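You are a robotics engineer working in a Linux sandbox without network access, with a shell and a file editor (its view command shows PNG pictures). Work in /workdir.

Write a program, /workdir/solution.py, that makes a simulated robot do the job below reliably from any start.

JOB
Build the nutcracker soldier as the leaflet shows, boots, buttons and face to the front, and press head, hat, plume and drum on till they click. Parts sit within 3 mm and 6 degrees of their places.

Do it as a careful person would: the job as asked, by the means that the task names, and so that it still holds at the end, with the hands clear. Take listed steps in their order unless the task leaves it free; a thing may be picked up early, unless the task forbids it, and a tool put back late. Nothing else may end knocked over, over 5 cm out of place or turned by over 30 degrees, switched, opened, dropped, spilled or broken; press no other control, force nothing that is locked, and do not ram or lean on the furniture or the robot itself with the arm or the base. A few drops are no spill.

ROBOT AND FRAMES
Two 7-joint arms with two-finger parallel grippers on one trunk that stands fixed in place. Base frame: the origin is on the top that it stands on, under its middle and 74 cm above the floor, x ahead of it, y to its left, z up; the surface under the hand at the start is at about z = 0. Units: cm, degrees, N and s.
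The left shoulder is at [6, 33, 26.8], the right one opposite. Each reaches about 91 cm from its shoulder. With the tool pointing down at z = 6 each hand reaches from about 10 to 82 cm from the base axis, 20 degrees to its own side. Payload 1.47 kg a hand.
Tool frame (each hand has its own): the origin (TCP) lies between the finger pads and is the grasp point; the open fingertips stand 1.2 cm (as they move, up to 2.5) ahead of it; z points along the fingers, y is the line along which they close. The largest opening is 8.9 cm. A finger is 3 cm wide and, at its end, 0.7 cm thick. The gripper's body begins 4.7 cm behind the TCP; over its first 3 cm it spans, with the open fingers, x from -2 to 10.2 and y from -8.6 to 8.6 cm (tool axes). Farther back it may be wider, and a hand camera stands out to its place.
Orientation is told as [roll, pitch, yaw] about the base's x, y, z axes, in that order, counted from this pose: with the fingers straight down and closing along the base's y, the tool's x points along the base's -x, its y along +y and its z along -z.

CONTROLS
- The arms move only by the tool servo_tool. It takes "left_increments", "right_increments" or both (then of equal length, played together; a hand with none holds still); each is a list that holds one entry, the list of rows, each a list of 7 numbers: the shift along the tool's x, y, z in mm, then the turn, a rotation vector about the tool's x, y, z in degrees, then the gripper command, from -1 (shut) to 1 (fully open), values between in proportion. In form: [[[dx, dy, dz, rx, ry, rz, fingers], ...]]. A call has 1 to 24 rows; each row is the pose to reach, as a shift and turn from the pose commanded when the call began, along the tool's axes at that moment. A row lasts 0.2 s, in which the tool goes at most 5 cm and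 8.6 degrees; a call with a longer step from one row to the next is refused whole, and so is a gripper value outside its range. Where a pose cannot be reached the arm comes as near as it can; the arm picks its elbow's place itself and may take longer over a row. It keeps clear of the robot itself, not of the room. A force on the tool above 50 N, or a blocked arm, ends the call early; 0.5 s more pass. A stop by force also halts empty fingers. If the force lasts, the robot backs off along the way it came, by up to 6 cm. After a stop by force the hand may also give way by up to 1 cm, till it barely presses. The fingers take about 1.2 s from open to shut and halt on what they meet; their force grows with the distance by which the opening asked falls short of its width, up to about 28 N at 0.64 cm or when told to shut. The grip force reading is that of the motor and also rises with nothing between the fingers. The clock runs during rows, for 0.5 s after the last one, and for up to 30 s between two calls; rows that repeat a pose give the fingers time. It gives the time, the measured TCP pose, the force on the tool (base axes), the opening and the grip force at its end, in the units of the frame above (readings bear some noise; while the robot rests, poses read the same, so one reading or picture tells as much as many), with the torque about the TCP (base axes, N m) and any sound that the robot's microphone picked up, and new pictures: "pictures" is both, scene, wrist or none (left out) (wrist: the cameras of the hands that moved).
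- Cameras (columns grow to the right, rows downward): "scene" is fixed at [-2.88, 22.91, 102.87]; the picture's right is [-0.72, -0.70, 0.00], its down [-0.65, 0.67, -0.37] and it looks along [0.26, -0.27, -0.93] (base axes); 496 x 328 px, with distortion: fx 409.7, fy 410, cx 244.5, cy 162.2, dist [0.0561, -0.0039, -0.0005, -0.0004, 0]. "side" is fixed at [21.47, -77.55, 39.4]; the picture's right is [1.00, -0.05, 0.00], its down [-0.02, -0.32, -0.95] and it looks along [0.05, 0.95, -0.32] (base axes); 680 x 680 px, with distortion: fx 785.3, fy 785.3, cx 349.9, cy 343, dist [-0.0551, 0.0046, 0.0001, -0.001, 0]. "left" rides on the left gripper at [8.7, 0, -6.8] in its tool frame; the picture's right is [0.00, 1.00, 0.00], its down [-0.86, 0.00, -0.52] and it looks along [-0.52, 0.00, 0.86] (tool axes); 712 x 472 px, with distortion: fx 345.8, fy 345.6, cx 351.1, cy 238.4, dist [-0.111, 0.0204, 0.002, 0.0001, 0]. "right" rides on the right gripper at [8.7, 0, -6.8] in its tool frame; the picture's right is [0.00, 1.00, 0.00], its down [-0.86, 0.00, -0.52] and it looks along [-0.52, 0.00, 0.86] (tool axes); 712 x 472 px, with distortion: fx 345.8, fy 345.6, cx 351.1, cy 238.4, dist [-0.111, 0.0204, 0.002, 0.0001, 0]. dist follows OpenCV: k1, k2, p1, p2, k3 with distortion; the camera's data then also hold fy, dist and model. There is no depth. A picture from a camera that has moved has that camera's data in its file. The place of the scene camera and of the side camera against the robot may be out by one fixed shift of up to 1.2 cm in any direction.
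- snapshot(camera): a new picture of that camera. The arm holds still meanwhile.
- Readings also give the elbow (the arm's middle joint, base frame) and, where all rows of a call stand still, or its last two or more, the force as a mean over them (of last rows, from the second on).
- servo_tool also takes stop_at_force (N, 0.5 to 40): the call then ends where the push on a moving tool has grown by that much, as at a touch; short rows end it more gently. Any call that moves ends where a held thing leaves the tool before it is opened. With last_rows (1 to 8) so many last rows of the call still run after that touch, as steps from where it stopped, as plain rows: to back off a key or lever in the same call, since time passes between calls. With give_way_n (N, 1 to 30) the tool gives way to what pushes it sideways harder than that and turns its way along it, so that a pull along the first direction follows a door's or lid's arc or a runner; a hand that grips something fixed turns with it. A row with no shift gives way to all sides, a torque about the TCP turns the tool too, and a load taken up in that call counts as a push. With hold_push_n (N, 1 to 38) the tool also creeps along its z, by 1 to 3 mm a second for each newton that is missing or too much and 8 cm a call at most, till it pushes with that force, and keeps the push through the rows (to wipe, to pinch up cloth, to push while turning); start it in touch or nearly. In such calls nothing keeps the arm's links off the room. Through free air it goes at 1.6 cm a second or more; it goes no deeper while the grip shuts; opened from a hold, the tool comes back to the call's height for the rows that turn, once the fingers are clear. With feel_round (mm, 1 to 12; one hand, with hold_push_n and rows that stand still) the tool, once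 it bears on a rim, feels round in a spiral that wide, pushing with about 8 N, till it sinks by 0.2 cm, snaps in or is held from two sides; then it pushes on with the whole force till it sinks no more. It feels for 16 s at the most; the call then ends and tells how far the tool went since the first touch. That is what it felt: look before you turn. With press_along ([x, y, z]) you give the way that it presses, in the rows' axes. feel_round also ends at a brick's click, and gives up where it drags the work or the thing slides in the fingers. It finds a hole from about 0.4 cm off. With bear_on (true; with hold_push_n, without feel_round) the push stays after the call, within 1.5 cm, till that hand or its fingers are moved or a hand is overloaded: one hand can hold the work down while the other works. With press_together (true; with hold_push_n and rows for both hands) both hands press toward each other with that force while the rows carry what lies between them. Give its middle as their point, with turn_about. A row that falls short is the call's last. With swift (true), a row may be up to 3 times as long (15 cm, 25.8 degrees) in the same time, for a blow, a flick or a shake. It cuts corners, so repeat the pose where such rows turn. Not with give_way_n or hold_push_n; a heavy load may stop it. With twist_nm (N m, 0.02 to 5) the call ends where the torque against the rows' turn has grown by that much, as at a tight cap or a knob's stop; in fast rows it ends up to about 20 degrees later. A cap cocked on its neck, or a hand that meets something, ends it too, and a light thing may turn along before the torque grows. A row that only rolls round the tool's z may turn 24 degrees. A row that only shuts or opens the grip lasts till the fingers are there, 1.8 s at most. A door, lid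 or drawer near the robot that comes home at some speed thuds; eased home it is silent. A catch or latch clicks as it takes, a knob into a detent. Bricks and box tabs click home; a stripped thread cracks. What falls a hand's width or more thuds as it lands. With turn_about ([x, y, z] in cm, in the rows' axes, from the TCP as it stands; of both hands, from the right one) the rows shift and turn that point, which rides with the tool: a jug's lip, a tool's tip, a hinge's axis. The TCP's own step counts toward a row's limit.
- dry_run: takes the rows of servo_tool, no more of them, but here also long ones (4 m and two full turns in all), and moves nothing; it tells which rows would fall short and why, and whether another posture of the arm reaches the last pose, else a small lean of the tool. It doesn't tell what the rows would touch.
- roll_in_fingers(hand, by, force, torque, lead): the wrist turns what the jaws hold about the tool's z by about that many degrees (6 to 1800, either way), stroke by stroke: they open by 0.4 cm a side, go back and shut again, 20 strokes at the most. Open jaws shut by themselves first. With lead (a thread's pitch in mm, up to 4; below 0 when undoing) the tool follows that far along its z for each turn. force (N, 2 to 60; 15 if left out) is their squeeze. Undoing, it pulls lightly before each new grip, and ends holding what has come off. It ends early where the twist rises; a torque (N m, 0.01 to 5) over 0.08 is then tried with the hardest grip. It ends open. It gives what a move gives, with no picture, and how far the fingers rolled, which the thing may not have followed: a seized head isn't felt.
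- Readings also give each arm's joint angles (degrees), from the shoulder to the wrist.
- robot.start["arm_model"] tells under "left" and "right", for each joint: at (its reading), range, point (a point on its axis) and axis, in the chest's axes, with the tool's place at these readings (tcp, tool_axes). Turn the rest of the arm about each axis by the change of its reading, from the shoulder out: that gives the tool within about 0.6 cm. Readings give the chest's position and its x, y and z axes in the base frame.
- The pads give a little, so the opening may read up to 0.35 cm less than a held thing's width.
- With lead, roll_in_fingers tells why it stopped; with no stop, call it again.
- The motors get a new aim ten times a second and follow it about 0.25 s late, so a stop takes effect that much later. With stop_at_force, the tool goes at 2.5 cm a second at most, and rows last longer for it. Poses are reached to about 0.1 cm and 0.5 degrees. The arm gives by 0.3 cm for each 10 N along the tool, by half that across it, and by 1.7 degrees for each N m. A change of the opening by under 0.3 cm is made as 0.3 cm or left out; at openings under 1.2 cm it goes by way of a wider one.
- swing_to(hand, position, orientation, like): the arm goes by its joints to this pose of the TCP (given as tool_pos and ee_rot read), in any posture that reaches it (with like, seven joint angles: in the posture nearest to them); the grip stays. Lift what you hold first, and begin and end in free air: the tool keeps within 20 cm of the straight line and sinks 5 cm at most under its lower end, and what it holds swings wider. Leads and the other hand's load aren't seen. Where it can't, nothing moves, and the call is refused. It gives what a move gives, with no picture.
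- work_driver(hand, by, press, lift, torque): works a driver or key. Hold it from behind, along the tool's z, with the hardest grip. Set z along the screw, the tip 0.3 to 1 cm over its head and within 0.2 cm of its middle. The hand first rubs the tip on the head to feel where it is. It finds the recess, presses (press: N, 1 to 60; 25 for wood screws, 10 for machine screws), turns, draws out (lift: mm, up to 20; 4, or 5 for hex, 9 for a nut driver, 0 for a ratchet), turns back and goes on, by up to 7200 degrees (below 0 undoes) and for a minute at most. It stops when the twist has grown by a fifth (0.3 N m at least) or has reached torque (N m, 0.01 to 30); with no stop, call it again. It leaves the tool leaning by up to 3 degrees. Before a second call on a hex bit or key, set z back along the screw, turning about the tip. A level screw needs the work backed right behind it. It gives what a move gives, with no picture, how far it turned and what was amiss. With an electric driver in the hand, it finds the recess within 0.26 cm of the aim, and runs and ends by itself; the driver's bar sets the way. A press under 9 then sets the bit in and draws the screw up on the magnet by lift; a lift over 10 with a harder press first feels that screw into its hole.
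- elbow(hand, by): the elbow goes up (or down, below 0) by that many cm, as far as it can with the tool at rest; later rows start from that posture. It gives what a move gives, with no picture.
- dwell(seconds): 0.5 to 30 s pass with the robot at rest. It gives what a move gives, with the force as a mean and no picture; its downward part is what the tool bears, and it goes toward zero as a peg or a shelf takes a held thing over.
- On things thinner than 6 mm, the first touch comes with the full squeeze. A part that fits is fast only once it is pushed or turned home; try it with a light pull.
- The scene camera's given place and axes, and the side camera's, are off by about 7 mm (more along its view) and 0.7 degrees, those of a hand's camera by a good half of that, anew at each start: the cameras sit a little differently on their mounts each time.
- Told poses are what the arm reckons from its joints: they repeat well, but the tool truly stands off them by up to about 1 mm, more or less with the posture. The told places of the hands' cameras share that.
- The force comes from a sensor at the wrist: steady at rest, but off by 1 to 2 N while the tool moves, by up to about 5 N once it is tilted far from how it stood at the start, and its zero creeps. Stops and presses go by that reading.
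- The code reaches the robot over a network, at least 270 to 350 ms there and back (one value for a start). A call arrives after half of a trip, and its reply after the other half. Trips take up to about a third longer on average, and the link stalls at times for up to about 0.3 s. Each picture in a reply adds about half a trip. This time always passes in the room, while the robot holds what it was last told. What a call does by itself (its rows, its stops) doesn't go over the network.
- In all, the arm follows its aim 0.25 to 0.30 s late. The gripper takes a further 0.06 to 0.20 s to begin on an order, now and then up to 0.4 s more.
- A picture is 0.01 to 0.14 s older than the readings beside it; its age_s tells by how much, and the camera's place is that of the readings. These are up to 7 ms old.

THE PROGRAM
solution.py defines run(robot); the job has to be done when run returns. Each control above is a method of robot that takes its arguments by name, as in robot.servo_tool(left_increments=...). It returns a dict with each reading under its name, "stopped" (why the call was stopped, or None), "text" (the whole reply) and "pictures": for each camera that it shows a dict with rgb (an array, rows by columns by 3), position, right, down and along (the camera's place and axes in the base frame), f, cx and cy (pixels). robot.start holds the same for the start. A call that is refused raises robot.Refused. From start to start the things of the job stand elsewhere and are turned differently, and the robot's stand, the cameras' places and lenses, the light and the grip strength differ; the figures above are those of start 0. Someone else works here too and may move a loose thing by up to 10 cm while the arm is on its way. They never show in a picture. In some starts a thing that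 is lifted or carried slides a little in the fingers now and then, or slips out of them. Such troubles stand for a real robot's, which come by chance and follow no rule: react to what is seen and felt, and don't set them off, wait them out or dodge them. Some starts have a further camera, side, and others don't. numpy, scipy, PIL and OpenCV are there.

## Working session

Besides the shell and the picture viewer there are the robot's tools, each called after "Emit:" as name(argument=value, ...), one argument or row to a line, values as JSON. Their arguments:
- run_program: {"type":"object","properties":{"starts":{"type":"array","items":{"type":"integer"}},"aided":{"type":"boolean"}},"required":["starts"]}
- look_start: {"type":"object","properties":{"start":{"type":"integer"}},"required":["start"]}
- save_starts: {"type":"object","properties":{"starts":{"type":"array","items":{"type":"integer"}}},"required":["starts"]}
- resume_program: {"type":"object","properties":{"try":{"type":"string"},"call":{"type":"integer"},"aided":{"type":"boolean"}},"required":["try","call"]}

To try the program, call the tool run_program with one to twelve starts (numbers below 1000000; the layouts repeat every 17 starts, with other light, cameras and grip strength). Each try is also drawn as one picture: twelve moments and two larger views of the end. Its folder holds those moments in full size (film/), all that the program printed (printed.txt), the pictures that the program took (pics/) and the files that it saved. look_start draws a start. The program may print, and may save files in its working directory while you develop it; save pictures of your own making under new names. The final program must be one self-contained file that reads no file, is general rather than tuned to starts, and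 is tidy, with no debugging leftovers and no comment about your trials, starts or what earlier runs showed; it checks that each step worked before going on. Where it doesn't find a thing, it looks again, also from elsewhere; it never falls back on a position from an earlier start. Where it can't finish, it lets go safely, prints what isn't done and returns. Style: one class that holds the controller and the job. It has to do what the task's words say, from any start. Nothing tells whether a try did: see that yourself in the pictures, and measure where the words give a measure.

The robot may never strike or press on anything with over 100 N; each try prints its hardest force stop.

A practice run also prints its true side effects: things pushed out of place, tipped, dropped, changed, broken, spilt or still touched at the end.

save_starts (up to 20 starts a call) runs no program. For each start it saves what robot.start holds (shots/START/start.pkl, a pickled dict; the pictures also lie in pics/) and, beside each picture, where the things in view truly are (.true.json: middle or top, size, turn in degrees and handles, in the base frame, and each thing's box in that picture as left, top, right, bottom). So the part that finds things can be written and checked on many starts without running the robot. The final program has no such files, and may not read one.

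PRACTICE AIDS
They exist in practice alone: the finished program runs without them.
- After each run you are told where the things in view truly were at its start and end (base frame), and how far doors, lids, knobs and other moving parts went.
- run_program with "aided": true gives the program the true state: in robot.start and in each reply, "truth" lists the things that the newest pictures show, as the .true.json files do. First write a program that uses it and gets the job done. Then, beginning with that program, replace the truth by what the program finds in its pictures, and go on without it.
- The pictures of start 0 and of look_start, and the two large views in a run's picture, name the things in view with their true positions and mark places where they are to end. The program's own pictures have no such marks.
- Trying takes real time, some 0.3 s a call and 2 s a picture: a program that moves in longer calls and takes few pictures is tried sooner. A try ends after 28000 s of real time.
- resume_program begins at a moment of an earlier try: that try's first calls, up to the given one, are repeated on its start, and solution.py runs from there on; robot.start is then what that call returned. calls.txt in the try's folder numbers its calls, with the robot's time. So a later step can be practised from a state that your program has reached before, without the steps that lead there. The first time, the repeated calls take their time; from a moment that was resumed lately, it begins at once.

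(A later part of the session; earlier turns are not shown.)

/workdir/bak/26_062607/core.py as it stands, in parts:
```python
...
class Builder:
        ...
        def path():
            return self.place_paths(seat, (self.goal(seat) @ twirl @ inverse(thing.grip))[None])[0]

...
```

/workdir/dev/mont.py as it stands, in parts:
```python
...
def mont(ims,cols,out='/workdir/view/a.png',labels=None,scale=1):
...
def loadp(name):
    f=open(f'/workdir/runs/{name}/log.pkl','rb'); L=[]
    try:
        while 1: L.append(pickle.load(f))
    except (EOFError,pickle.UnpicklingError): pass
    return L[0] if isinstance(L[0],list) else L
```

Emit:
run_program(
  starts=[117,115,120,121,122,123,124,125,126,127],
  aided=true,
)

```text
start 117: the program ran to its end; ended at 863 s after 288 calls; force stops 0; side effects: none; picture: runs/033_start117/film.png
truly, at the start (base frame, cm): nutcracker plinth middle [44.2, 13.6, 1.6], turned 70.0 degrees; booted leg middle [15.2, 44.2, 1.1], turned -100.0 degrees; booted leg middle [34.3, 49.0, 4.8], turned 25.0 degrees; soldier coat middle [12.2, -0.4, 3.9], turned 75.0 degrees; soldier arm middle [28.7, 16.2, 3.7], turned 5.0 degrees; soldier arm middle [50.6, 25.9, 3.7], turned 162.0 degrees; gilt staff middle [48.8, 35.8, 8.3], turned -98.0 degrees; soldier head middle [31.1, -12.7, 1.9], turned -13.0 degrees; soldier hat middle [48.2, -4.2, 1.9], turned 110.0 degrees; hat plume middle [49.5, 41.7, 3.2], turned -98.0 degrees; toy drum middle [39.1, -10.7, 1.4], turned -60.0 degrees; art brush middle [44.0, 63.2, 12.6], turned -72.0 degrees; art brush middle [45.0, 63.8, 12.6], turned -40.0 degrees; art brush middle [45.5, 65.5, 12.6], turned 8.0 degrees; drying rack middle [42.2, 39.7, 1.2], turned -98.0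 degrees; art brush middle [44.8, 66.5, 12.5], turned 5.0 degrees
truly, at the end (base frame, cm): nutcracker plinth middle [44.2, 13.4, 1.6], turned 70.0 degrees; booted leg middle [43.5, 12.4, 5.3], turned 73.0 degrees; booted leg middle [44.4, 14.7, 5.3], turned 70.0 degrees; soldier coat middle [43.4, 13.7, 12.7], turned 71.0 degrees; soldier arm middle [42.5, 11.1, 11.6], turned -111.0 degrees; soldier arm middle [44.4, 16.2, 11.6], turned 69.0 degrees; gilt staff middle [43.4, 7.7, 8.2], turned 174.0 degrees; soldier head middle [43.7, 13.6, 17.8], turned 70.0 degrees; soldier hat middle [43.4, 13.7, 20.9], turned 62.0 degrees; hat plume middle [43.4, 13.7, 23.6], turned 100.0 degrees; toy drum middle [48.3, 16.5, 3.2], turned 11.0 degrees
The soldier is built.
real 741 cpu 93 mem 227

start 115: the program ran to its end; ended at 937 s after 319 calls; force stops 0; side effects: none; picture: runs/033_start115/film.png
truly, at the start (base frame, cm): nutcracker plinth middle [18.6, 8.8, 1.6], turned 1.0 degrees; booted leg middle [32.1, 42.8, 3.3], turned 31.0 degrees; booted leg middle [37.4, 25.4, 4.8], turned 71.0 degrees; soldier coat middle [42.5, -21.6, 3.9], turned -164.0 degrees; soldier arm middle [43.4, 38.2, 3.7], turned -71.0 degrees; soldier arm middle [22.7, 20.8, 3.7], turned -75.0 degrees; gilt staff middle [33.7, 34.1, 8.3], turned -90.0 degrees; soldier head middle [22.4, -17.0, 1.9], turned 100.0 degrees; soldier hat middle [18.3, -4.4, 1.9], turned -90.0 degrees; hat plume middle [33.5, 39.9, 3.2], turned -91.0 degrees; toy drum middle [18.0, -11.5, 1.4], turned -57.0 degrees; nutcracker leaflet middle [51.6, 6.3, 13.3], turned -92.0 degrees; art brush middle [34.0, 63.2, 12.6], turned -72.0 degrees; art brush middle [35.0, 63.8,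 12.6], turned -40.0 degrees; art brush middle [35.5, 65.5, 12.6], turned 8.0 degrees; art brush middle [34.8, 66.5, 12.5], turned 5.0 degrees
truly, at the end (base frame, cm): nutcracker plinth middle [18.7, 8.7, 1.6], turned 1.0 degrees; booted leg middle [20.0, 9.1, 5.3], turned 1.0 degrees; booted leg middle [17.5, 9.0, 5.3], turned 1.0 degrees; soldier coat middle [18.7, 9.6, 12.7], turned 1.0 degrees; soldier arm middle [21.4, 9.6, 11.6], turned 3.0 degrees; soldier arm middle [16.1, 9.4, 11.6], turned -179.0 degrees; gilt staff middle [13.2, 7.4, 8.2], turned 180.0 degrees; soldier head middle [18.7, 9.3, 17.8], turned 2.0 degrees; soldier hat middle [18.7, 9.6, 20.9], turned -87.0 degrees; hat plume middle [18.7, 9.6, 23.6], turned -179.0 degrees; toy drum middle [23.1, 6.1, 3.2], turned -69.0 degrees
The soldier is built.
real 754 cpu 92 mem 223

start 120: the program ran to its end; ended at 737 s after 211 calls; force stops 0; side effects: none; picture: runs/033_start120/film.png
truly, at the start (base frame, cm): nutcracker plinth middle [38.7, -1.9, 1.6], turned -80.0 degrees; booted leg middle [46.2, 21.0, 1.1], turned 170.0 degrees; booted leg middle [18.6, 22.6, 4.8], turned -32.0 degrees; soldier coat middle [13.8, 5.1, 3.9], turned -91.0 degrees; soldier arm middle [21.7, 6.0, 3.7], turned 104.0 degrees; soldier arm middle [29.1, 38.7, 3.7], turned 48.0 degrees; gilt staff middle [42.2, 25.1, 8.3], turned -88.0 degrees; soldier head middle [25.3, -11.0, 1.9], turned -147.0 degrees; soldier hat middle [40.5, -14.4, 1.9], turned -161.0 degrees; hat plume middle [41.8, 30.9, 3.2], turned -88.0 degrees; toy drum middle [29.6, -22.5, 1.4], turned -117.0 degrees; nutcracker leaflet middle [57.6, 7.2, 13.3], turned -89.0 degrees; drying rack middle [34.9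, 27.7, 1.2], turned -88.0 degrees; wood stain tin middle [36.5, -44.0, 5.9], turned -105.0 degrees; art brush middle [39.0, 53.2, 12.6], turned -72.0 degrees
truly, at the end (base frame, cm): nutcracker plinth middle [38.7, -1.9, 1.6], turned -80.0 degrees; booted leg middle [46.2, 21.0, 1.1], turned 170.0 degrees; booted leg middle [18.6, 22.6, 4.8], turned -32.0 degrees; soldier coat middle [13.8, 5.1, 3.9], turned -91.0 degrees; soldier arm middle [21.7, 6.0, 3.7], turned 104.0 degrees; soldier arm middle [29.1, 38.7, 3.7], turned 48.0 degrees; gilt staff middle [42.2, 25.1, 8.3], turned -88.0 degrees; soldier head middle [25.3, -11.0, 1.9], turned -147.0 degrees; soldier hat middle [40.5, -14.4, 1.9], turned -161.0 degrees; hat plume middle [41.8, 30.9, 3.2], turned -88.0 degrees; toy drum middle [29.6, -22.5, 1.4], turned -117.0 degrees
Not done: staff, plume, coat, hat, drum, head, one leg, other leg, one arm, other arm
real 530 cpu 61 mem 298

start 121: the program ran to its end; ended at 1280 s after 433 calls; force stops 0; side effects: none; picture: runs/033_start121/film.png
truly, at the start (base frame, cm): nutcracker plinth middle [29.4, 5.1, 1.6], turned -149.0 degrees; booted leg middle [26.0, 45.7, 1.1], turned -149.0 degrees; booted leg middle [41.8, 41.3, 4.8], turned 42.0 degrees; soldier coat middle [23.9, -10.2, 3.9], turned -62.0 degrees; soldier arm middle [31.9, 18.0, 3.7], turned 148.0 degrees; soldier arm middle [37.7, 17.7, 3.7], turned 126.0 degrees; gilt staff middle [36.4, 28.6, 8.3], turned -82.0 degrees; soldier head middle [19.0, -18.7, 1.9], turned 132.0 degrees; soldier hat middle [34.8, -7.4, 1.9], turned -107.0 degrees; hat plume middle [35.4, 34.4, 3.2], turned -82.0 degrees; toy drum middle [39.5, -19.7, 1.4], turned -129.0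 degrees; nutcracker leaflet middle [59.4, -0.8, 13.3], turned -87.0 degrees; art brush middle [39.0, 58.2, 12.6], turned -72.0 degrees; art brush middle [40.0, 58.8, 12.6], turned -40.0 degrees; drying rack middle [28.9, 30.5, 1.2], turned -82.0 degrees; art brush middle [40.5, 60.5, 12.6], turned 8.0 degrees
truly, at the end (base frame, cm): nutcracker plinth middle [29.3, 5.3, 1.6], turned -148.0 degrees; booted leg middle [30.6, 5.7, 5.3], turned -149.0 degrees; booted leg middle [28.4, 4.4, 5.3], turned -149.0 degrees; soldier coat middle [29.8, 4.5, 12.7], turned -148.0 degrees; soldier arm middle [27.5, 3.1, 11.6], turned -148.0 degrees; soldier arm middle [32.0, 6.0, 11.6], turned 31.0 degrees; gilt staff middle [33.5, 9.2, 8.2], turned 75.0 degrees; soldier head middle [29.6, 4.8, 17.8], turned -148.0 degrees; soldier hat middle [29.8, 4.5, 20.9], turned -75.0 degrees; hat plume middle [29.8, 4.5, 23.6], turned -163.0 degrees; toy drum middle [24.2, 5.4, 3.2], turned -22.0 degrees
The soldier is built.
real 1019 cpu 106 mem 229

start 122: the program ran to its end; ended at 1098 s after 363 calls; force stops 0; side effects: none; picture: runs/033_start122/film.png
truly, at the start (base frame, cm): nutcracker plinth middle [34.3, 11.5, 1.6], turned 119.0 degrees; booted leg middle [45.9, 28.8, 1.1], turned -124.0 degrees; booted leg middle [29.0, 27.7, 4.8], turned 74.0 degrees; soldier coat middle [19.9, -18.1, 3.9], turned -44.0 degrees; soldier arm middle [46.7, 51.1, 3.7], turned 119.0 degrees; soldier arm middle [48.4, 45.0, 3.7], turned -19.0 degrees; gilt staff middle [41.8, 35.6, 8.3], turned -91.0 degrees; soldier head middle [25.2, -5.8, 1.9], turned 70.0 degrees; soldier hat middle [42.6, -3.8, 1.9], turned 138.0 degrees; hat plume middle [41.8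, 41.5, 3.2], turned -91.0 degrees; toy drum middle [35.9, -16.7, 1.4], turned 6.0 degrees; art brush middle [44.0, 63.2, 12.6], turned -72.0 degrees; art brush middle [45.0, 63.8, 12.6], turned -40.0 degrees; art brush middle [45.5, 65.5, 12.6], turned 8.0 degrees; art brush middle [44.8, 66.5, 12.5], turned 5.0 degrees; tall glass middle [43.3, 65.1, 7.5], turned -90.0 degrees
truly, at the end (base frame, cm): nutcracker plinth middle [30.8, 7.6, 1.6], turned 120.0 degrees; booted leg middle [31.2, 6.4, 5.3], turned 120.0 degrees; booted leg middle [30.0, 8.5, 5.3], turned 121.0 degrees; soldier coat middle [30.1, 7.2, 12.7], turned 120.0 degrees; soldier arm middle [28.7, 9.5, 11.6], turned 120.0 degrees; soldier arm middle [31.6, 4.9, 11.6], turned -60.0 degrees; gilt staff middle [34.7, 3.3, 8.2], turned -59.0 degrees; soldier head middle [30.4, 7.3, 17.8], turned 121.0 degrees; soldier hat middle [30.1, 7.2, 20.9], turned 93.0 degrees; hat plume middle [30.1, 7.2, 23.6], turned -165.0 degrees; toy drum middle [31.1, 12.7, 3.2], turned 52.0 degrees
The soldier is built.
real 887 cpu 100 mem 235

start 123: the program ran to its end; ended at 1091 s after 377 calls; force stops 0; side effects: none; picture: runs/033_start123/film.png
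truly, at the start (base frame, cm): nutcracker plinth middle [31.6, -3.6, 1.6], turned -79.0 degrees; booted leg middle [26.4, 11.3, 1.0], turned 36.0 degrees; booted leg middle [18.1, -10.6, 4.8], turned -72.0 degrees; soldier coat middle [5.6, -10.5, 3.9], turned 127.0 degrees; soldier arm middle [20.3, 35.3, 3.7], turned 57.0 degrees; soldier arm middle [11.2, 20.7, 3.7], turned -139.0 degrees; gilt staff middle [34.3, 21.2, 8.3], turned -85.0 degrees; soldier head middle [13.4, -21.9, 2.6], turned -58.0 degrees; soldier hat middle [29.8, -16.7, 1.9], turned -145.0 degrees; hat plume middle [33.7, 27.1, 3.2], turned -85.0 degrees; toy drum middle [26.1, -31.9, 1.4], turned -174.0 degrees; nutcracker leaflet middle [52.3, -3.5, 13.3], turned -98.0 degrees; drying rack middle [27.0, 23.5, 1.2], turned -85.0 degrees; art brush middle [34.0, 48.2, 12.6], turned -72.0 degrees; art brush middle [35.0, 48.8, 12.6], turned -40.0 degrees; wood stain tin middle [31.5, -49.0, 5.9], turned -105.0 degrees
truly, at the end (base frame, cm): nutcracker plinth middle [31.7, -3.7, 1.6], turned -79.0 degrees; booted leg middle [31.7, -2.4, 5.3], turned -80.0 degrees; booted leg middle [32.2, -4.9, 5.3], turned -78.0 degrees; soldier coat middle [32.5, -3.6, 12.7], turned -78.0 degrees; soldier arm middle [32.1, -1.0, 11.6], turned 102.0 degrees; soldier arm middle [33.0, -6.2, 11.6], turned -77.0 degrees; gilt staff middle [29.4, 1.5, 8.2], turned 148.0 degrees; soldier head middle [32.2, -3.7, 17.8], turned -77.0 degrees; soldier hat middle [32.5, -3.6, 20.9], turned -133.0 degrees; hat plume middle [32.5, -3.6, 23.6], turned -167.0 degrees; toy drum middle [29.8, -8.5, 3.2], turned -89.0 degrees
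Not done: hat
real 856 cpu 121 mem 216

start 124: the program ran to its end; ended at 877 s after 292 calls; force stops 0; side effects: none; picture: runs/033_start124/film.png
truly, at the start (base frame, cm): nutcracker plinth middle [35.5, -1.6, 1.6], turned -51.0 degrees; booted leg middle [18.5, 26.1, 2.3], turned 108.0 degrees; booted leg middle [45.1, 18.5, 4.8], turned 63.0 degrees; soldier coat middle [31.8, -35.5, 3.9], turned -39.0 degrees; soldier arm middle [15.0, 4.2, 3.7], turned -111.0 degrees; soldier arm middle [17.7, 17.1, 3.7], turned -109.0 degrees; gilt staff middle [38.1, 22.3, 8.3], turned -90.0 degrees; soldier head middle [24.2, -16.5, 2.6], turned -78.0 degrees; soldier hat middle [21.1, -6.4, 1.9], turned -91.0 degrees; hat plume middle [38.2, 28.3, 3.2], turned -90.0 degrees; toy drum middle [36.0, -18.3, 1.4], turned -80.0 degrees; drying rack middle [31.1, 25.4, 1.2], turned -90.0 degrees; art brush middle [39.0, 48.2, 12.6], turned -72.0 degrees; art brush middle [40.0, 48.8, 12.6], turned -40.0 degrees; nutcracker leaflet middle [58.3, 2.9, 13.3], turned -89.0 degrees; art brush middle [40.5, 50.5, 12.6], turned 8.0 degrees
truly, at the end (base frame, cm): nutcracker plinth middle [35.6, -1.6, 1.6], turned -50.0 degrees; booted leg middle [36.6, -2.4, 5.3], turned -50.0 degrees; booted leg middle [35.0, -0.4, 5.3], turned -49.0 degrees; soldier coat middle [36.3, -1.1, 12.7], turned -51.0 degrees; soldier arm middle [37.9, -3.2, 11.6], turned -52.0 degrees; soldier arm middle [34.5, 1.1, 11.6], turned 128.0 degrees; gilt staff middle [31.1, 2.0, 8.2], turned 130.0 degrees; soldier head middle [36.1, -1.2, 17.8], turned -51.0 degrees; soldier hat middle [36.3, -1.1, 20.9], turned -113.0 degrees; hat plume middle [36.3, -1.1, 23.6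], turned 38.0 degrees; toy drum middle [36.2, -6.7, 3.2], turned -71.0 degrees
The soldier is built.
real 702 cpu 82 mem 224

start 125: the program ran to its end; ended at 531 s after 147 calls; force stops 2, the hardest at 50 N; side effects: none; picture: runs/033_start125/film.png
truly, at the start (base frame, cm): nutcracker plinth middle [21.9, 6.6, 1.6], turned -43.0 degrees; booted leg middle [3.0, 10.1, 1.1], turned -59.0 degrees; booted leg middle [9.1, 22.6, 4.8], turned 51.0 degrees; soldier coat middle [-1.7, -13.6, 3.9], turned 137.0 degrees; soldier arm middle [39.3, 26.9, 3.7], turned -100.0 degrees; soldier arm middle [14.1, -10.5, 3.7], turned 150.0 degrees; gilt staff middle [30.7, 22.8, 8.3], turned -92.0 degrees; soldier head middle [16.8, -27.1, 1.9], turned -103.0 degrees; soldier hat middle [27.1, -7.2, 1.9], turned 5.0 degrees; hat plume middle [30.8, 28.7, 3.2], turned -92.0 degrees; toy drum middle [25.8, -22.4, 1.4], turned -103.0 degrees; art brush middle [29.0, 48.2, 12.6], turned -72.0 degrees; art brush middle [30.0, 48.8, 12.6], turned -40.0 degrees; nutcracker leaflet middle [50.2, -0.8, 13.3], turned -89.0 degrees; art brush middle [30.5, 50.5, 12.6], turned 8.0 degrees; art brush middle [29.8, 51.5, 12.5], turned 5.0 degrees
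truly, at the end (base frame, cm): nutcracker plinth middle [21.9, 6.6, 1.6], turned -43.0 degrees; booted leg middle [3.0, 10.1, 1.1], turned -59.0 degrees; booted leg middle [9.1, 22.6, 4.8], turned 51.0 degrees; soldier coat middle [-1.7, -13.6, 3.9], turned 137.0 degrees; soldier arm middle [39.3, 26.9, 3.7], turned -100.0 degrees; soldier arm middle [14.1, -10.5, 3.7], turned 150.0 degrees; gilt staff middle [30.7, 22.8, 8.3], turned -92.0 degrees; soldier head middle [16.8, -27.1, 1.9], turned -103.0 degrees; soldier hat middle [27.1, -7.2, 1.9], turned 5.0 degrees; hat plume middle [30.8, 28.7, 3.2], turned -92.0 degrees; toy drum middle [25.8, -22.4, 1.4], turned -103.0 degrees
Not done: staff, plume, coat, hat, drum, head, one leg, other leg, one arm, other arm
real 400 cpu 49 mem 329

start 126: the program ran to its end; ended at 1118 s after 379 calls; force stops 0; side effects: none; picture: runs/033_start126/film.png
truly, at the start (base frame, cm): nutcracker plinth middle [32.6, -1.9, 1.6], turned -59.0 degrees; booted leg middle [53.6, 24.4, 1.5], turned -86.0 degrees; booted leg middle [41.9, 12.5, 4.8], turned 40.0 degrees; soldier coat middle [11.5, -20.6, 3.9], turned 179.0 degrees; soldier arm middle [22.7, 13.2, 3.7], turned -65.0 degrees; soldier arm middle [19.9, 4.5, 3.7], turned -151.0 degrees; gilt staff middle [42.2, 24.7, 8.3], turned -81.0 degrees; soldier head middle [20.8, -21.1, 1.9], turned 167.0 degrees; soldier hat middle [42.6, -15.8, 1.9], turned -72.0 degrees; hat plume middle [41.1, 30.5, 3.2], turned -81.0 degrees; toy drum middle [34.4, -21.1, 1.4], turned 66.0 degrees; drying rack middle [34.7, 26.4, 1.2], turned -81.0 degrees; nutcracker leaflet middle [58.8, -4.6, 13.3], turned -91.0 degrees; art brush middle [39.0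, 48.2, 12.6], turned -72.0 degrees; art brush middle [40.0, 48.8, 12.6], turned -40.0 degrees; art brush middle [40.5, 50.5, 12.6], turned 8.0 degrees
truly, at the end (base frame, cm): nutcracker plinth middle [25.4, -6.4, 1.6], turned -60.0 degrees; booted leg middle [26.3, -7.3, 5.3], turned -61.0 degrees; booted leg middle [25.0, -5.1, 5.3], turned -59.0 degrees; soldier coat middle [26.1, -6.0, 12.7], turned -60.0 degrees; soldier arm middle [24.8, -3.6, 11.6], turned 121.0 degrees; soldier arm middle [27.4, -8.3, 11.6], turned -60.0 degrees; gilt staff middle [21.8, -2.4, 8.2], turned 120.0 degrees; soldier head middle [25.9, -6.1, 17.8], turned -60.0 degrees; soldier hat middle [26.1, -6.0, 20.9], turned -148.0 degrees; hat plume middle [26.1, -6.0, 23.6], turned -137.0 degrees; toy drum middle [25.2, -11.5, 3.2], turned 97.0 degrees
Not done: staff
real 856 cpu 105 mem 245

start 127: the program ran to its end; ended at 1312 s after 421 calls; force stops 0; side effects: none; picture: runs/033_start127/film.png
truly, at the start (base frame, cm): nutcracker plinth middle [34.9, 0.6, 1.6], turned -21.0 degrees; booted leg middle [16.6, 32.3, 1.0], turned -41.0 degrees; booted leg middle [23.5, 11.1, 1.4], turned 141.0 degrees; soldier coat middle [9.9, -16.9, 3.9], turned 149.0 degrees; soldier arm middle [44.2, 12.5, 3.7], turned -151.0 degrees; soldier arm middle [14.4, 2.8, 3.7], turned 0.0 degrees; gilt staff middle [38.7, 19.1, 8.3], turned -90.0 degrees; soldier head middle [26.8, -24.4, 1.9], turned -138.0 degrees; soldier hat middle [32.8, -12.6, 1.9], turned -58.0 degrees; hat plume middle [38.5, 25.0, 3.2], turned -90.0 degrees; toy drum middle [44.0, -22.0, 1.4], turned -97.0 degrees; drying rack middle [31.5, 22.0, 1.2], turned -90.0 degrees; nutcracker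 leaflet middle [60.7, -1.0, 13.3], turned -90.0 degrees; art brush middle [39.0, 48.2, 12.6], turned -72.0 degrees; art brush middle [40.0, 48.8, 12.6], turned -40.0 degrees; art brush middle [40.5, 50.5, 12.6], turned 8.0 degrees
truly, at the end (base frame, cm): nutcracker plinth middle [34.9, 0.7, 1.6], turned -20.0 degrees; booted leg middle [33.8, 1.4, 5.3], turned -21.0 degrees; booted leg middle [36.1, 0.5, 5.3], turned -20.0 degrees; soldier coat middle [35.2, 1.5, 12.7], turned -20.0 degrees; soldier arm middle [32.7, 2.4, 11.6], turned 160.0 degrees; soldier arm middle [37.7, 0.6, 11.6], turned -20.0 degrees; gilt staff middle [29.2, 1.5, 8.2], turned 153.0 degrees; soldier head middle [35.1, 1.2, 17.8], turned -20.0 degrees; soldier hat middle [35.2, 1.5, 20.9], turned 41.0 degrees; hat plume middle [35.2, 1.5, 23.6], turned -156.0 degrees; toy drum middle [37.9, -3.4, 3.2], turned -28.0 degrees
The soldier is built.
real 1101 cpu 226 mem 282
```

```bash
cd /workdir/runs; for s in 120 125; do echo == $s; cut -c1-200 033_start$s/notes.txt | head -32; done; echo == 123; grep -nE " hat |HEARD" 033_start123/notes.txt | cut -c1-140 | head -50
```

```text
== 120
13 40 survey recover ['head']
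18 70 survey refind head False [  6.46 -37.32   2.32] 140
25 91 survey closely head False 3 [  9.5  -36.45   2.49] 121
38 139 survey refind head True [-12.19 -37.09   2.35] 85
45 162 survey closely head False 3 [-15.   -33.1    2.39] 138
52 186 survey refind head False [  6.82 -37.4    2.05] 140
59 207 survey closely head False 3 [ 10.02 -35.36   2.18] 141
72 255 survey refind head False [-11.25 -37.27   2.87] 66
79 282 survey closely head False 3 [-16.45 -37.35   2.29] 92
84 299 survey refind head False [  5.69 -37.43   2.25] 145
91 321 survey closely head False 3 [  5.56 -36.73   2.18] 146
104 370 survey refind head True [-12.25 -37.4    2.34] 87
108 387 survey closely head False 2 [-15.13 -39.13   2.22] 93
108 387 survey still lost ['head']
108 387 next recover ['head']
116 414 next refind head False [  6.9  -38.12   2.4 ] 114
120 429 next closely head False 2 [  7.1  -37.54   2.4 ] 138
133 475 next refind head True [-12.   -37.6    2.66] 77
141 500 next closely head False 3 [-17.53 -37.67   3.23] 30
148 524 next refind head False [  8.71 -36.37   2.27] 140
155 547 next closely head False 3 [  6.72 -37.3    2.29] 148
168 593 next refind head True [-12.16 -36.95   2.37] 86
173 612 next closely head False 3 [-15.87 -41.82   2.36] 135
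181 638 next refind head False [  6.28 -37.56   2.1 ] 145
188 657 next closely head False 3 [  9.75 -36.27   2.32] 133
201 706 next refind head True [-12.28 -37.44   2.39] 85
208 729 next closely head False 3 [-15.54 -35.47   2.22] 91
208 729 next still lost ['head']
== 125
13 41 survey recover ['other leg']
27 110 survey refind other leg False [ 61.27 -43.87   1.69] 79
32 127 survey closely other leg False 2 [ 62.14 -43.63   1.03] 89
40 151 survey refind other leg False [ 61.71 -49.2    1.84] 95
44 164 survey closely other leg False 1 [ 61.79 -45.15   1.5 ] 82
57 212 survey refind other leg False [ 61.4  -43.89   1.62] 80
62 230 survey closely other leg False 2 [ 61.94 -39.75   1.13] 88
76 279 survey refind other leg False [ 61.17 -43.23   1.78] 102
81 296 survey closely other leg False 2 [ 61.59 -43.45   1.63] 92
81 296 survey still lost ['other leg']
81 296 next recover ['other leg']
88 318 next STOP stopped (right hand): the force on the tool passed its limit at 50 N (
101 362 next refind other leg False [ 60.86 -43.44   2.1 ] 89
106 380 next closely other leg False 2 [ 62.22 -39.27   1.02] 89
123 441 next refind other leg False [ 60.67 -43.56   2.35] 83
124 450 next closely other leg False 1 [ 60.68 -39.7    2.71] 58
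127 461 next STOP stopped (right hand): the force on the tool passed its limit at 50 N (
140 505 next refind other leg False [ 60.54 -43.38   2.52] 77
145 523 next closely other leg False 2 [ 61.27 -41.46   4.67] 15
145 523 next still lost ['other leg']
== 123
99:188 544 head HEARD snap
103:192 556 hat plan 1.6 left head 0.7 [  -0.     -0.75    3.5   127.28 -127.28   -0.  ]
104:194 562 hat inspect 0.04 0.0 []
105:198 571 hat grip [-0.   -0.03  0.01 -0.45 -0.1   0.67]
106:198 571 hat firm 0.90 106 [ 0.   -0.    0.   -0.01 -0.    0.07]
107:199 574 hat firm 0.97 110 [ 0.01 -0.    0.   -0.01 -0.06  0.1 ]
108:199 574 hat base [0.89 0.96]
109:199 574 hat line True [ 0.01 -0.    4.08 -0.18 -0.13 -0.08] [ 0.01 -0.    0.   -0.01 -0.06  0.1 ]
110:200 577 hat firm 0.95 110 [ 0.01 -0.02  0.01 -0.11 -0.08  0.09]
111:200 577 hat base [0.9  0.94]
112:200 577 hat line True [-0.06 -0.01  1.65 -0.27 -0.13 -0.08] [ 0.01 -0.02  0.01 -0.11 -0.08  0.09]
113:201 579 hat in [-0.07  0.02 -0.86  0.14  0.27 -0.02] 0.86
114:202 582 hat home 0.12
115:203 583 hat HEARD snap
116:203 583 hat press [ 0.06 -0.05  0.02] [ 0.1 -0.4  2. ] snap
117:208 596 hat audit head 0.93 [-0.01  0.   -0.01] t 0.1 s -0.3 0.05
118:208 596 hat audit hat 0.94 [-0.02 -0.   -0.  ] t 0.2 s 0.0 0.06
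119:208 596 plume plan 1.6 left hat 2.8 [  0.14  -0.24   4.32  83.33 144.33 -10.97]
133:222 635 plume HEARD snap
135:226 647 plume audit hat 0.87 [-0.01 -0.01 -0.02] t 0.5 s 0.0 0.08
139:228 654 next audit hat 0.79 [ 0.01 -0.01  0.  ] t 0.5 s 0.0 0.08
157:254 729 next audit hat 0.00 [ 0.36 -0.    0.65] t 21.9 s -0.0 3.65
202:342 970 drum HEARD snap
208:349 988 next audit hat 0.83 [ 0.    0.04 -0.02] t 0.5 s -0.0 0.16
243:361 1038 next audit hat 0.84 [-0.02 -0.03  0.02] t 0.3 s 0.0 0.13
257:375 1082 next audit hat 0.85 [ 0.15 -0.14  0.38] t 12.0 s 0.0 2.00
```

```bash
cd /workdir/runs; grep -nE "INJECT|DROPPED|CAUGHT|SHOVE|closely|plan None|reach|failed|gone|SLID|audit staff|standup" 033_start126/notes.txt | cut -c1-140 | tail -32
```

```text
99:205 648 one arm reach one arm 161 right -0.6 93
120:248 767 head reach head 24 left -0.4 14
177:300 892 other arm reach other arm 195 right -0.5 64
206:344 1028 staff audit staff 0.94 [-0.01  0.03  0.01] t 2.3 s 0.0 0.94
207:344 1028 staff reach staff 0 None
208:344 1028 staff reach staff 1 None
209:346 1033 staff audit staff 0.94 [-0.02  0.06  0.01] t 2.3 s 0.0 0.94
210:346 1033 staff reach staff 0 None
211:346 1033 staff reach staff 1 None
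212:348 1038 staff audit staff 0.93 [-0.02  0.1   0.01] t 2.3 s 0.0 1.02
213:348 1038 staff reach staff 0 None
214:348 1038 staff reach staff 1 None
215:350 1043 staff audit staff 0.95 [-0.03  0.1   0.01] t 2.3 s 0.0 0.97
216:350 1043 staff reach staff 0 None
217:350 1043 staff reach staff 1 None
218:352 1047 staff audit staff 0.92 [-0.03  0.1   0.01] t 2.2 s 0.0 0.96
219:352 1047 staff reach staff 0 None
220:352 1047 staff reach staff 1 None
221:354 1052 staff audit staff 0.94 [-0.03  0.1  -0.  ] t 2.3 s 0.0 0.99
222:354 1052 staff reach staff 0 None
223:354 1052 staff reach staff 1 None
224:356 1057 staff audit staff 0.94 [-0.03  0.1   0.  ] t 2.2 s 0.0 0.97
225:356 1057 staff reach staff 0 None
226:356 1057 staff reach staff 1 None
227:358 1061 staff audit staff 0.92 [-0.    0.02  0.01] t 2.3 s 0.0 0.91
243:377 1110 next audit staff 0.93 [ 0.01  0.   -0.03] t 3.0 s -0.0 1.23
```

```bash
cd /workdir/dev; export OMP_NUM_THREADS=1 OPENBLAS_NUM_THREADS=1; cat > q55.py <<'E'
from rp import *
run=sys.argv[1]; L=loadp(run); ims=[]; lab=[]
for t,r in L[1:]:
    if int(sys.argv[2])<=r['n']<=int(sys.argv[3]):
        for h,p in r.get('pictures',{}).items(): ims.append(cv2.resize(p['rgb'],(534,354),interpolation=cv2.INTER_AREA)); lab.append('%d %s'%(r['n'],h))
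mont(ims[:12],3 if len(ims)>8 or len(ims)<7 else 4,labels=lab)
E
python q55.py 033_start120 1 13
```

```text
(no output)
```

View /workdir/view/a.png

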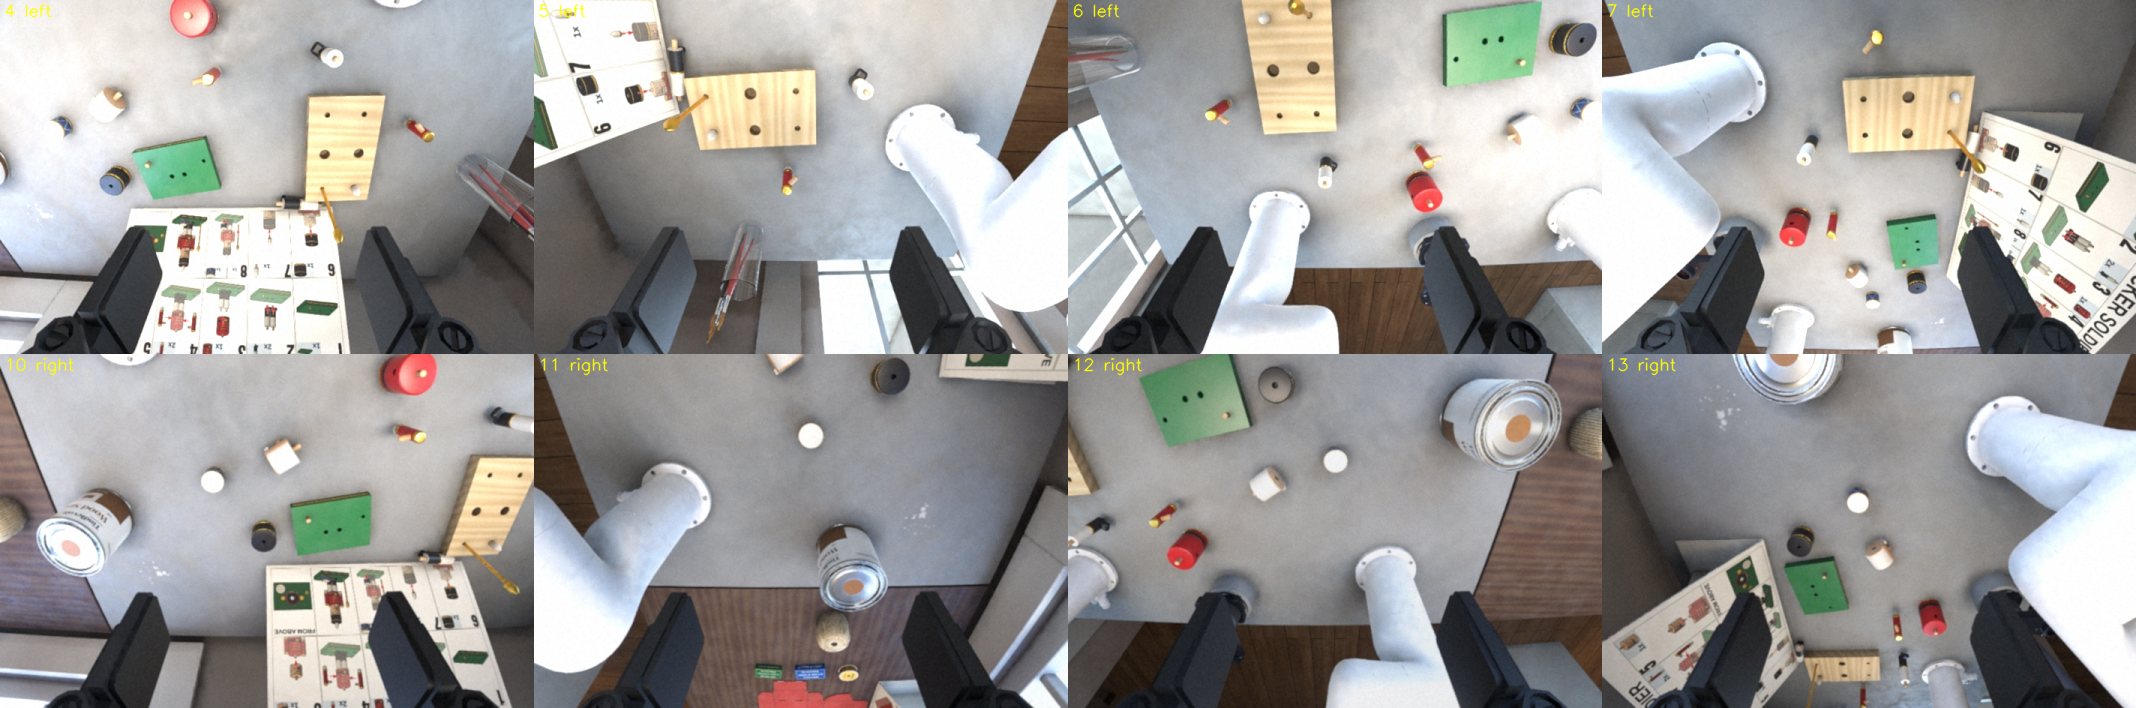

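```bash
cd /workdir/dev; export OMP_NUM_THREADS=1 OPENBLAS_NUM_THREADS=1; python q55.py 033_start125 1 13; cp ../view/a.png ../view/b.png; python q55.py 033_start125 27 90; python - <<'E'
import sys; sys.path.insert(0,'/workdir/dev')
from rp import *
L=loadp('033_start125')
for t,r in L[1:]:
    if r['n'] in (80,81,82,83,84,85,86,87,88,89,124,125,126,127): print(r['n'],r['args'][0],r['right_tool_pos'],r['right_ee_rot'],r['right_wrist_force'],r['right_elbow'],(r['stopped'] or '')[:330])
E
grep -n "^STAND" -B6 -A14 p0_head.py; grep -n "TABLE_MIDDLE\|WALL" p0_head.py p2_motion.py
```

```text
80 swing_to [54.72, -34.09, 31.61] [0.1, -16.5, -55.8] [0.1, 0.6, -0.1] [8.4, -32.71, 56.52] 
81 servo_tool [54.74, -34.14, 23.38] [0.1, -16.5, -55.9] [0.5, 0.5, -0.1] [9.91, -32.7, 56.29] 
82 servo_tool [54.67, -34.09, 31.62] [0.2, -16.5, -55.9] [0.1, 0.4, -0.1] [8.31, -32.7, 56.51] 
83 swing_to [40.15, -62.0, 75.35] [-11.2, 57.2, 124.0] [0.2, 0.1, 0.2] [2.98, -30.3, 56.3] 
84 swing_to [56.53, -41.44, 31.47] [0.1, -11.4, 29.6] [0.1, 0.5, 0.2] [10.89, -34.1, 56.1] 
85 servo_tool [56.49, -41.48, 16.7] [0.1, -11.5, 29.6] [0.3, 0.6, -0.4] [14.3, -35.01, 55.3] 
86 servo_tool [56.47, -41.54, 31.5] [0.1, -11.5, 29.6] [0.1, 0.1, 0.2] [10.79, -34.1, 56.2] 
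87 swing_to [40.21, -62.91, 75.99] [10.6, 58.5, 151.2] [0.1, 0.3, 0.4] [3.62, -30.49, 56.41] 
88 swing_to [57.39, -43.38, 39.98] [15.1, -14.1, -68.4] [1.0, 1.0, -1.8] [7.9, -33.01, 56.52] stopped (right hand): the force on the tool passed its limit at 50 N (the readings are from after the stop); the commanded pose is now the measured one
89 swing_to [1.73, -70.76, 79.41] [56.1, -8.8, -139.0] [0.1, 0.2, 0.2] [-3.21, -37.18, 54.8] 
124 servo_tool [57.35, -44.02, 14.78] [0.2, -16.6, 5.5] [0.2, 0.2, 0.2] [13.41, -40.1, 54.67] 
125 servo_tool [57.34, -43.95, 31.56] [0.2, -16.5, 5.5] [0.1, 0.4, 0.0] [10.29, -31.1, 56.21] 
126 swing_to [45.4, -59.27, 75.09] [10.6, 60.9, 144.8] [0.2, 0.4, 0.4] [6.5, -27.19, 56.01] 
127 swing_to [57.5, -45.26, 43.07] [21.1, -12.6, -84.0] [-1.7, 1.0, -0.1] [7.42, -32.82, 56.49] stopped (right hand): the force on the tool passed its limit at 50 N (the readings are from after the stop); the commanded pose is now the measured one
228-
229-# ------------------------------------------------------------------- the robot's shape
230-
231-CAMERA_MOUNT = shift(8.7, 0, -6.8) @ turn(Y, -31.1) @ turn(Z, 90)
232-
233-# The camera post between the arms, and the feet of the arms.
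234:STAND = [rod(0, 8.6, 5.4, sides=16), block((-12.6, 7.9), (-2.8, 2.8), (8.4, 11.2)),
235-         rod(0, 90, 2.1, at=shift(-0.3, 0, 10.5) @ turn(Y, -15.0), sides=12)]
236:STAND += [one for y in (33, -33) for one in placed(
237-    [rod(0, 1.2, 6.5, sides=16), rod(0, 24, 5.0, sides=16), block((-10, 0), (-3, 3), (0, 6))], shift(6, y))]
238-# The wall to the left, and the wall ahead as counted from the leaflet that stands at it.
239-SIDE_WALL, BACK_WALL = block((-60, 90), (83, 99), (0, 150)), block((13.5, 30), (-90, 90), (0, 150))
240-LINK = block((-5, 5), (-5, 5), (-5, 5), rounding=3.5)
241-
242-
243-def fingertip(opening):
244-    """How far the fingertips stand ahead of the TCP: the fingers ride on swinging links."""
245-    return np.sqrt(5.47 ** 2 - (opening / 2 - 0.95) ** 2) - 3.0
246-
247-
248-def hand_balls(opening):
249-    """Balls (x, y, z, radius) in the tool frame that cover a hand and the room it needs."""
250-    tip, half = fingertip(opening), opening / 2
p0_head.py:27:TABLE_MIDDLE, TABLE_HALF = np.array([27.0, 8.0]), np.array([33.0, 48.0])
p0_head.py:194:    on_table = np.abs(transform(camera, rays * depth[:, None])[:, :2] - TABLE_MIDDLE) < TABLE_HALF
p0_head.py:239:SIDE_WALL, BACK_WALL = block((-60, 90), (83, 99), (0, 150)), block((13.5, 30), (-90, 90), (0, 150))
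p2_motion.py:84:        solids = [SIDE_WALL] + ([] if leaflet is None else placed([BACK_WALL], shift(leaflet[0, 3])))
```

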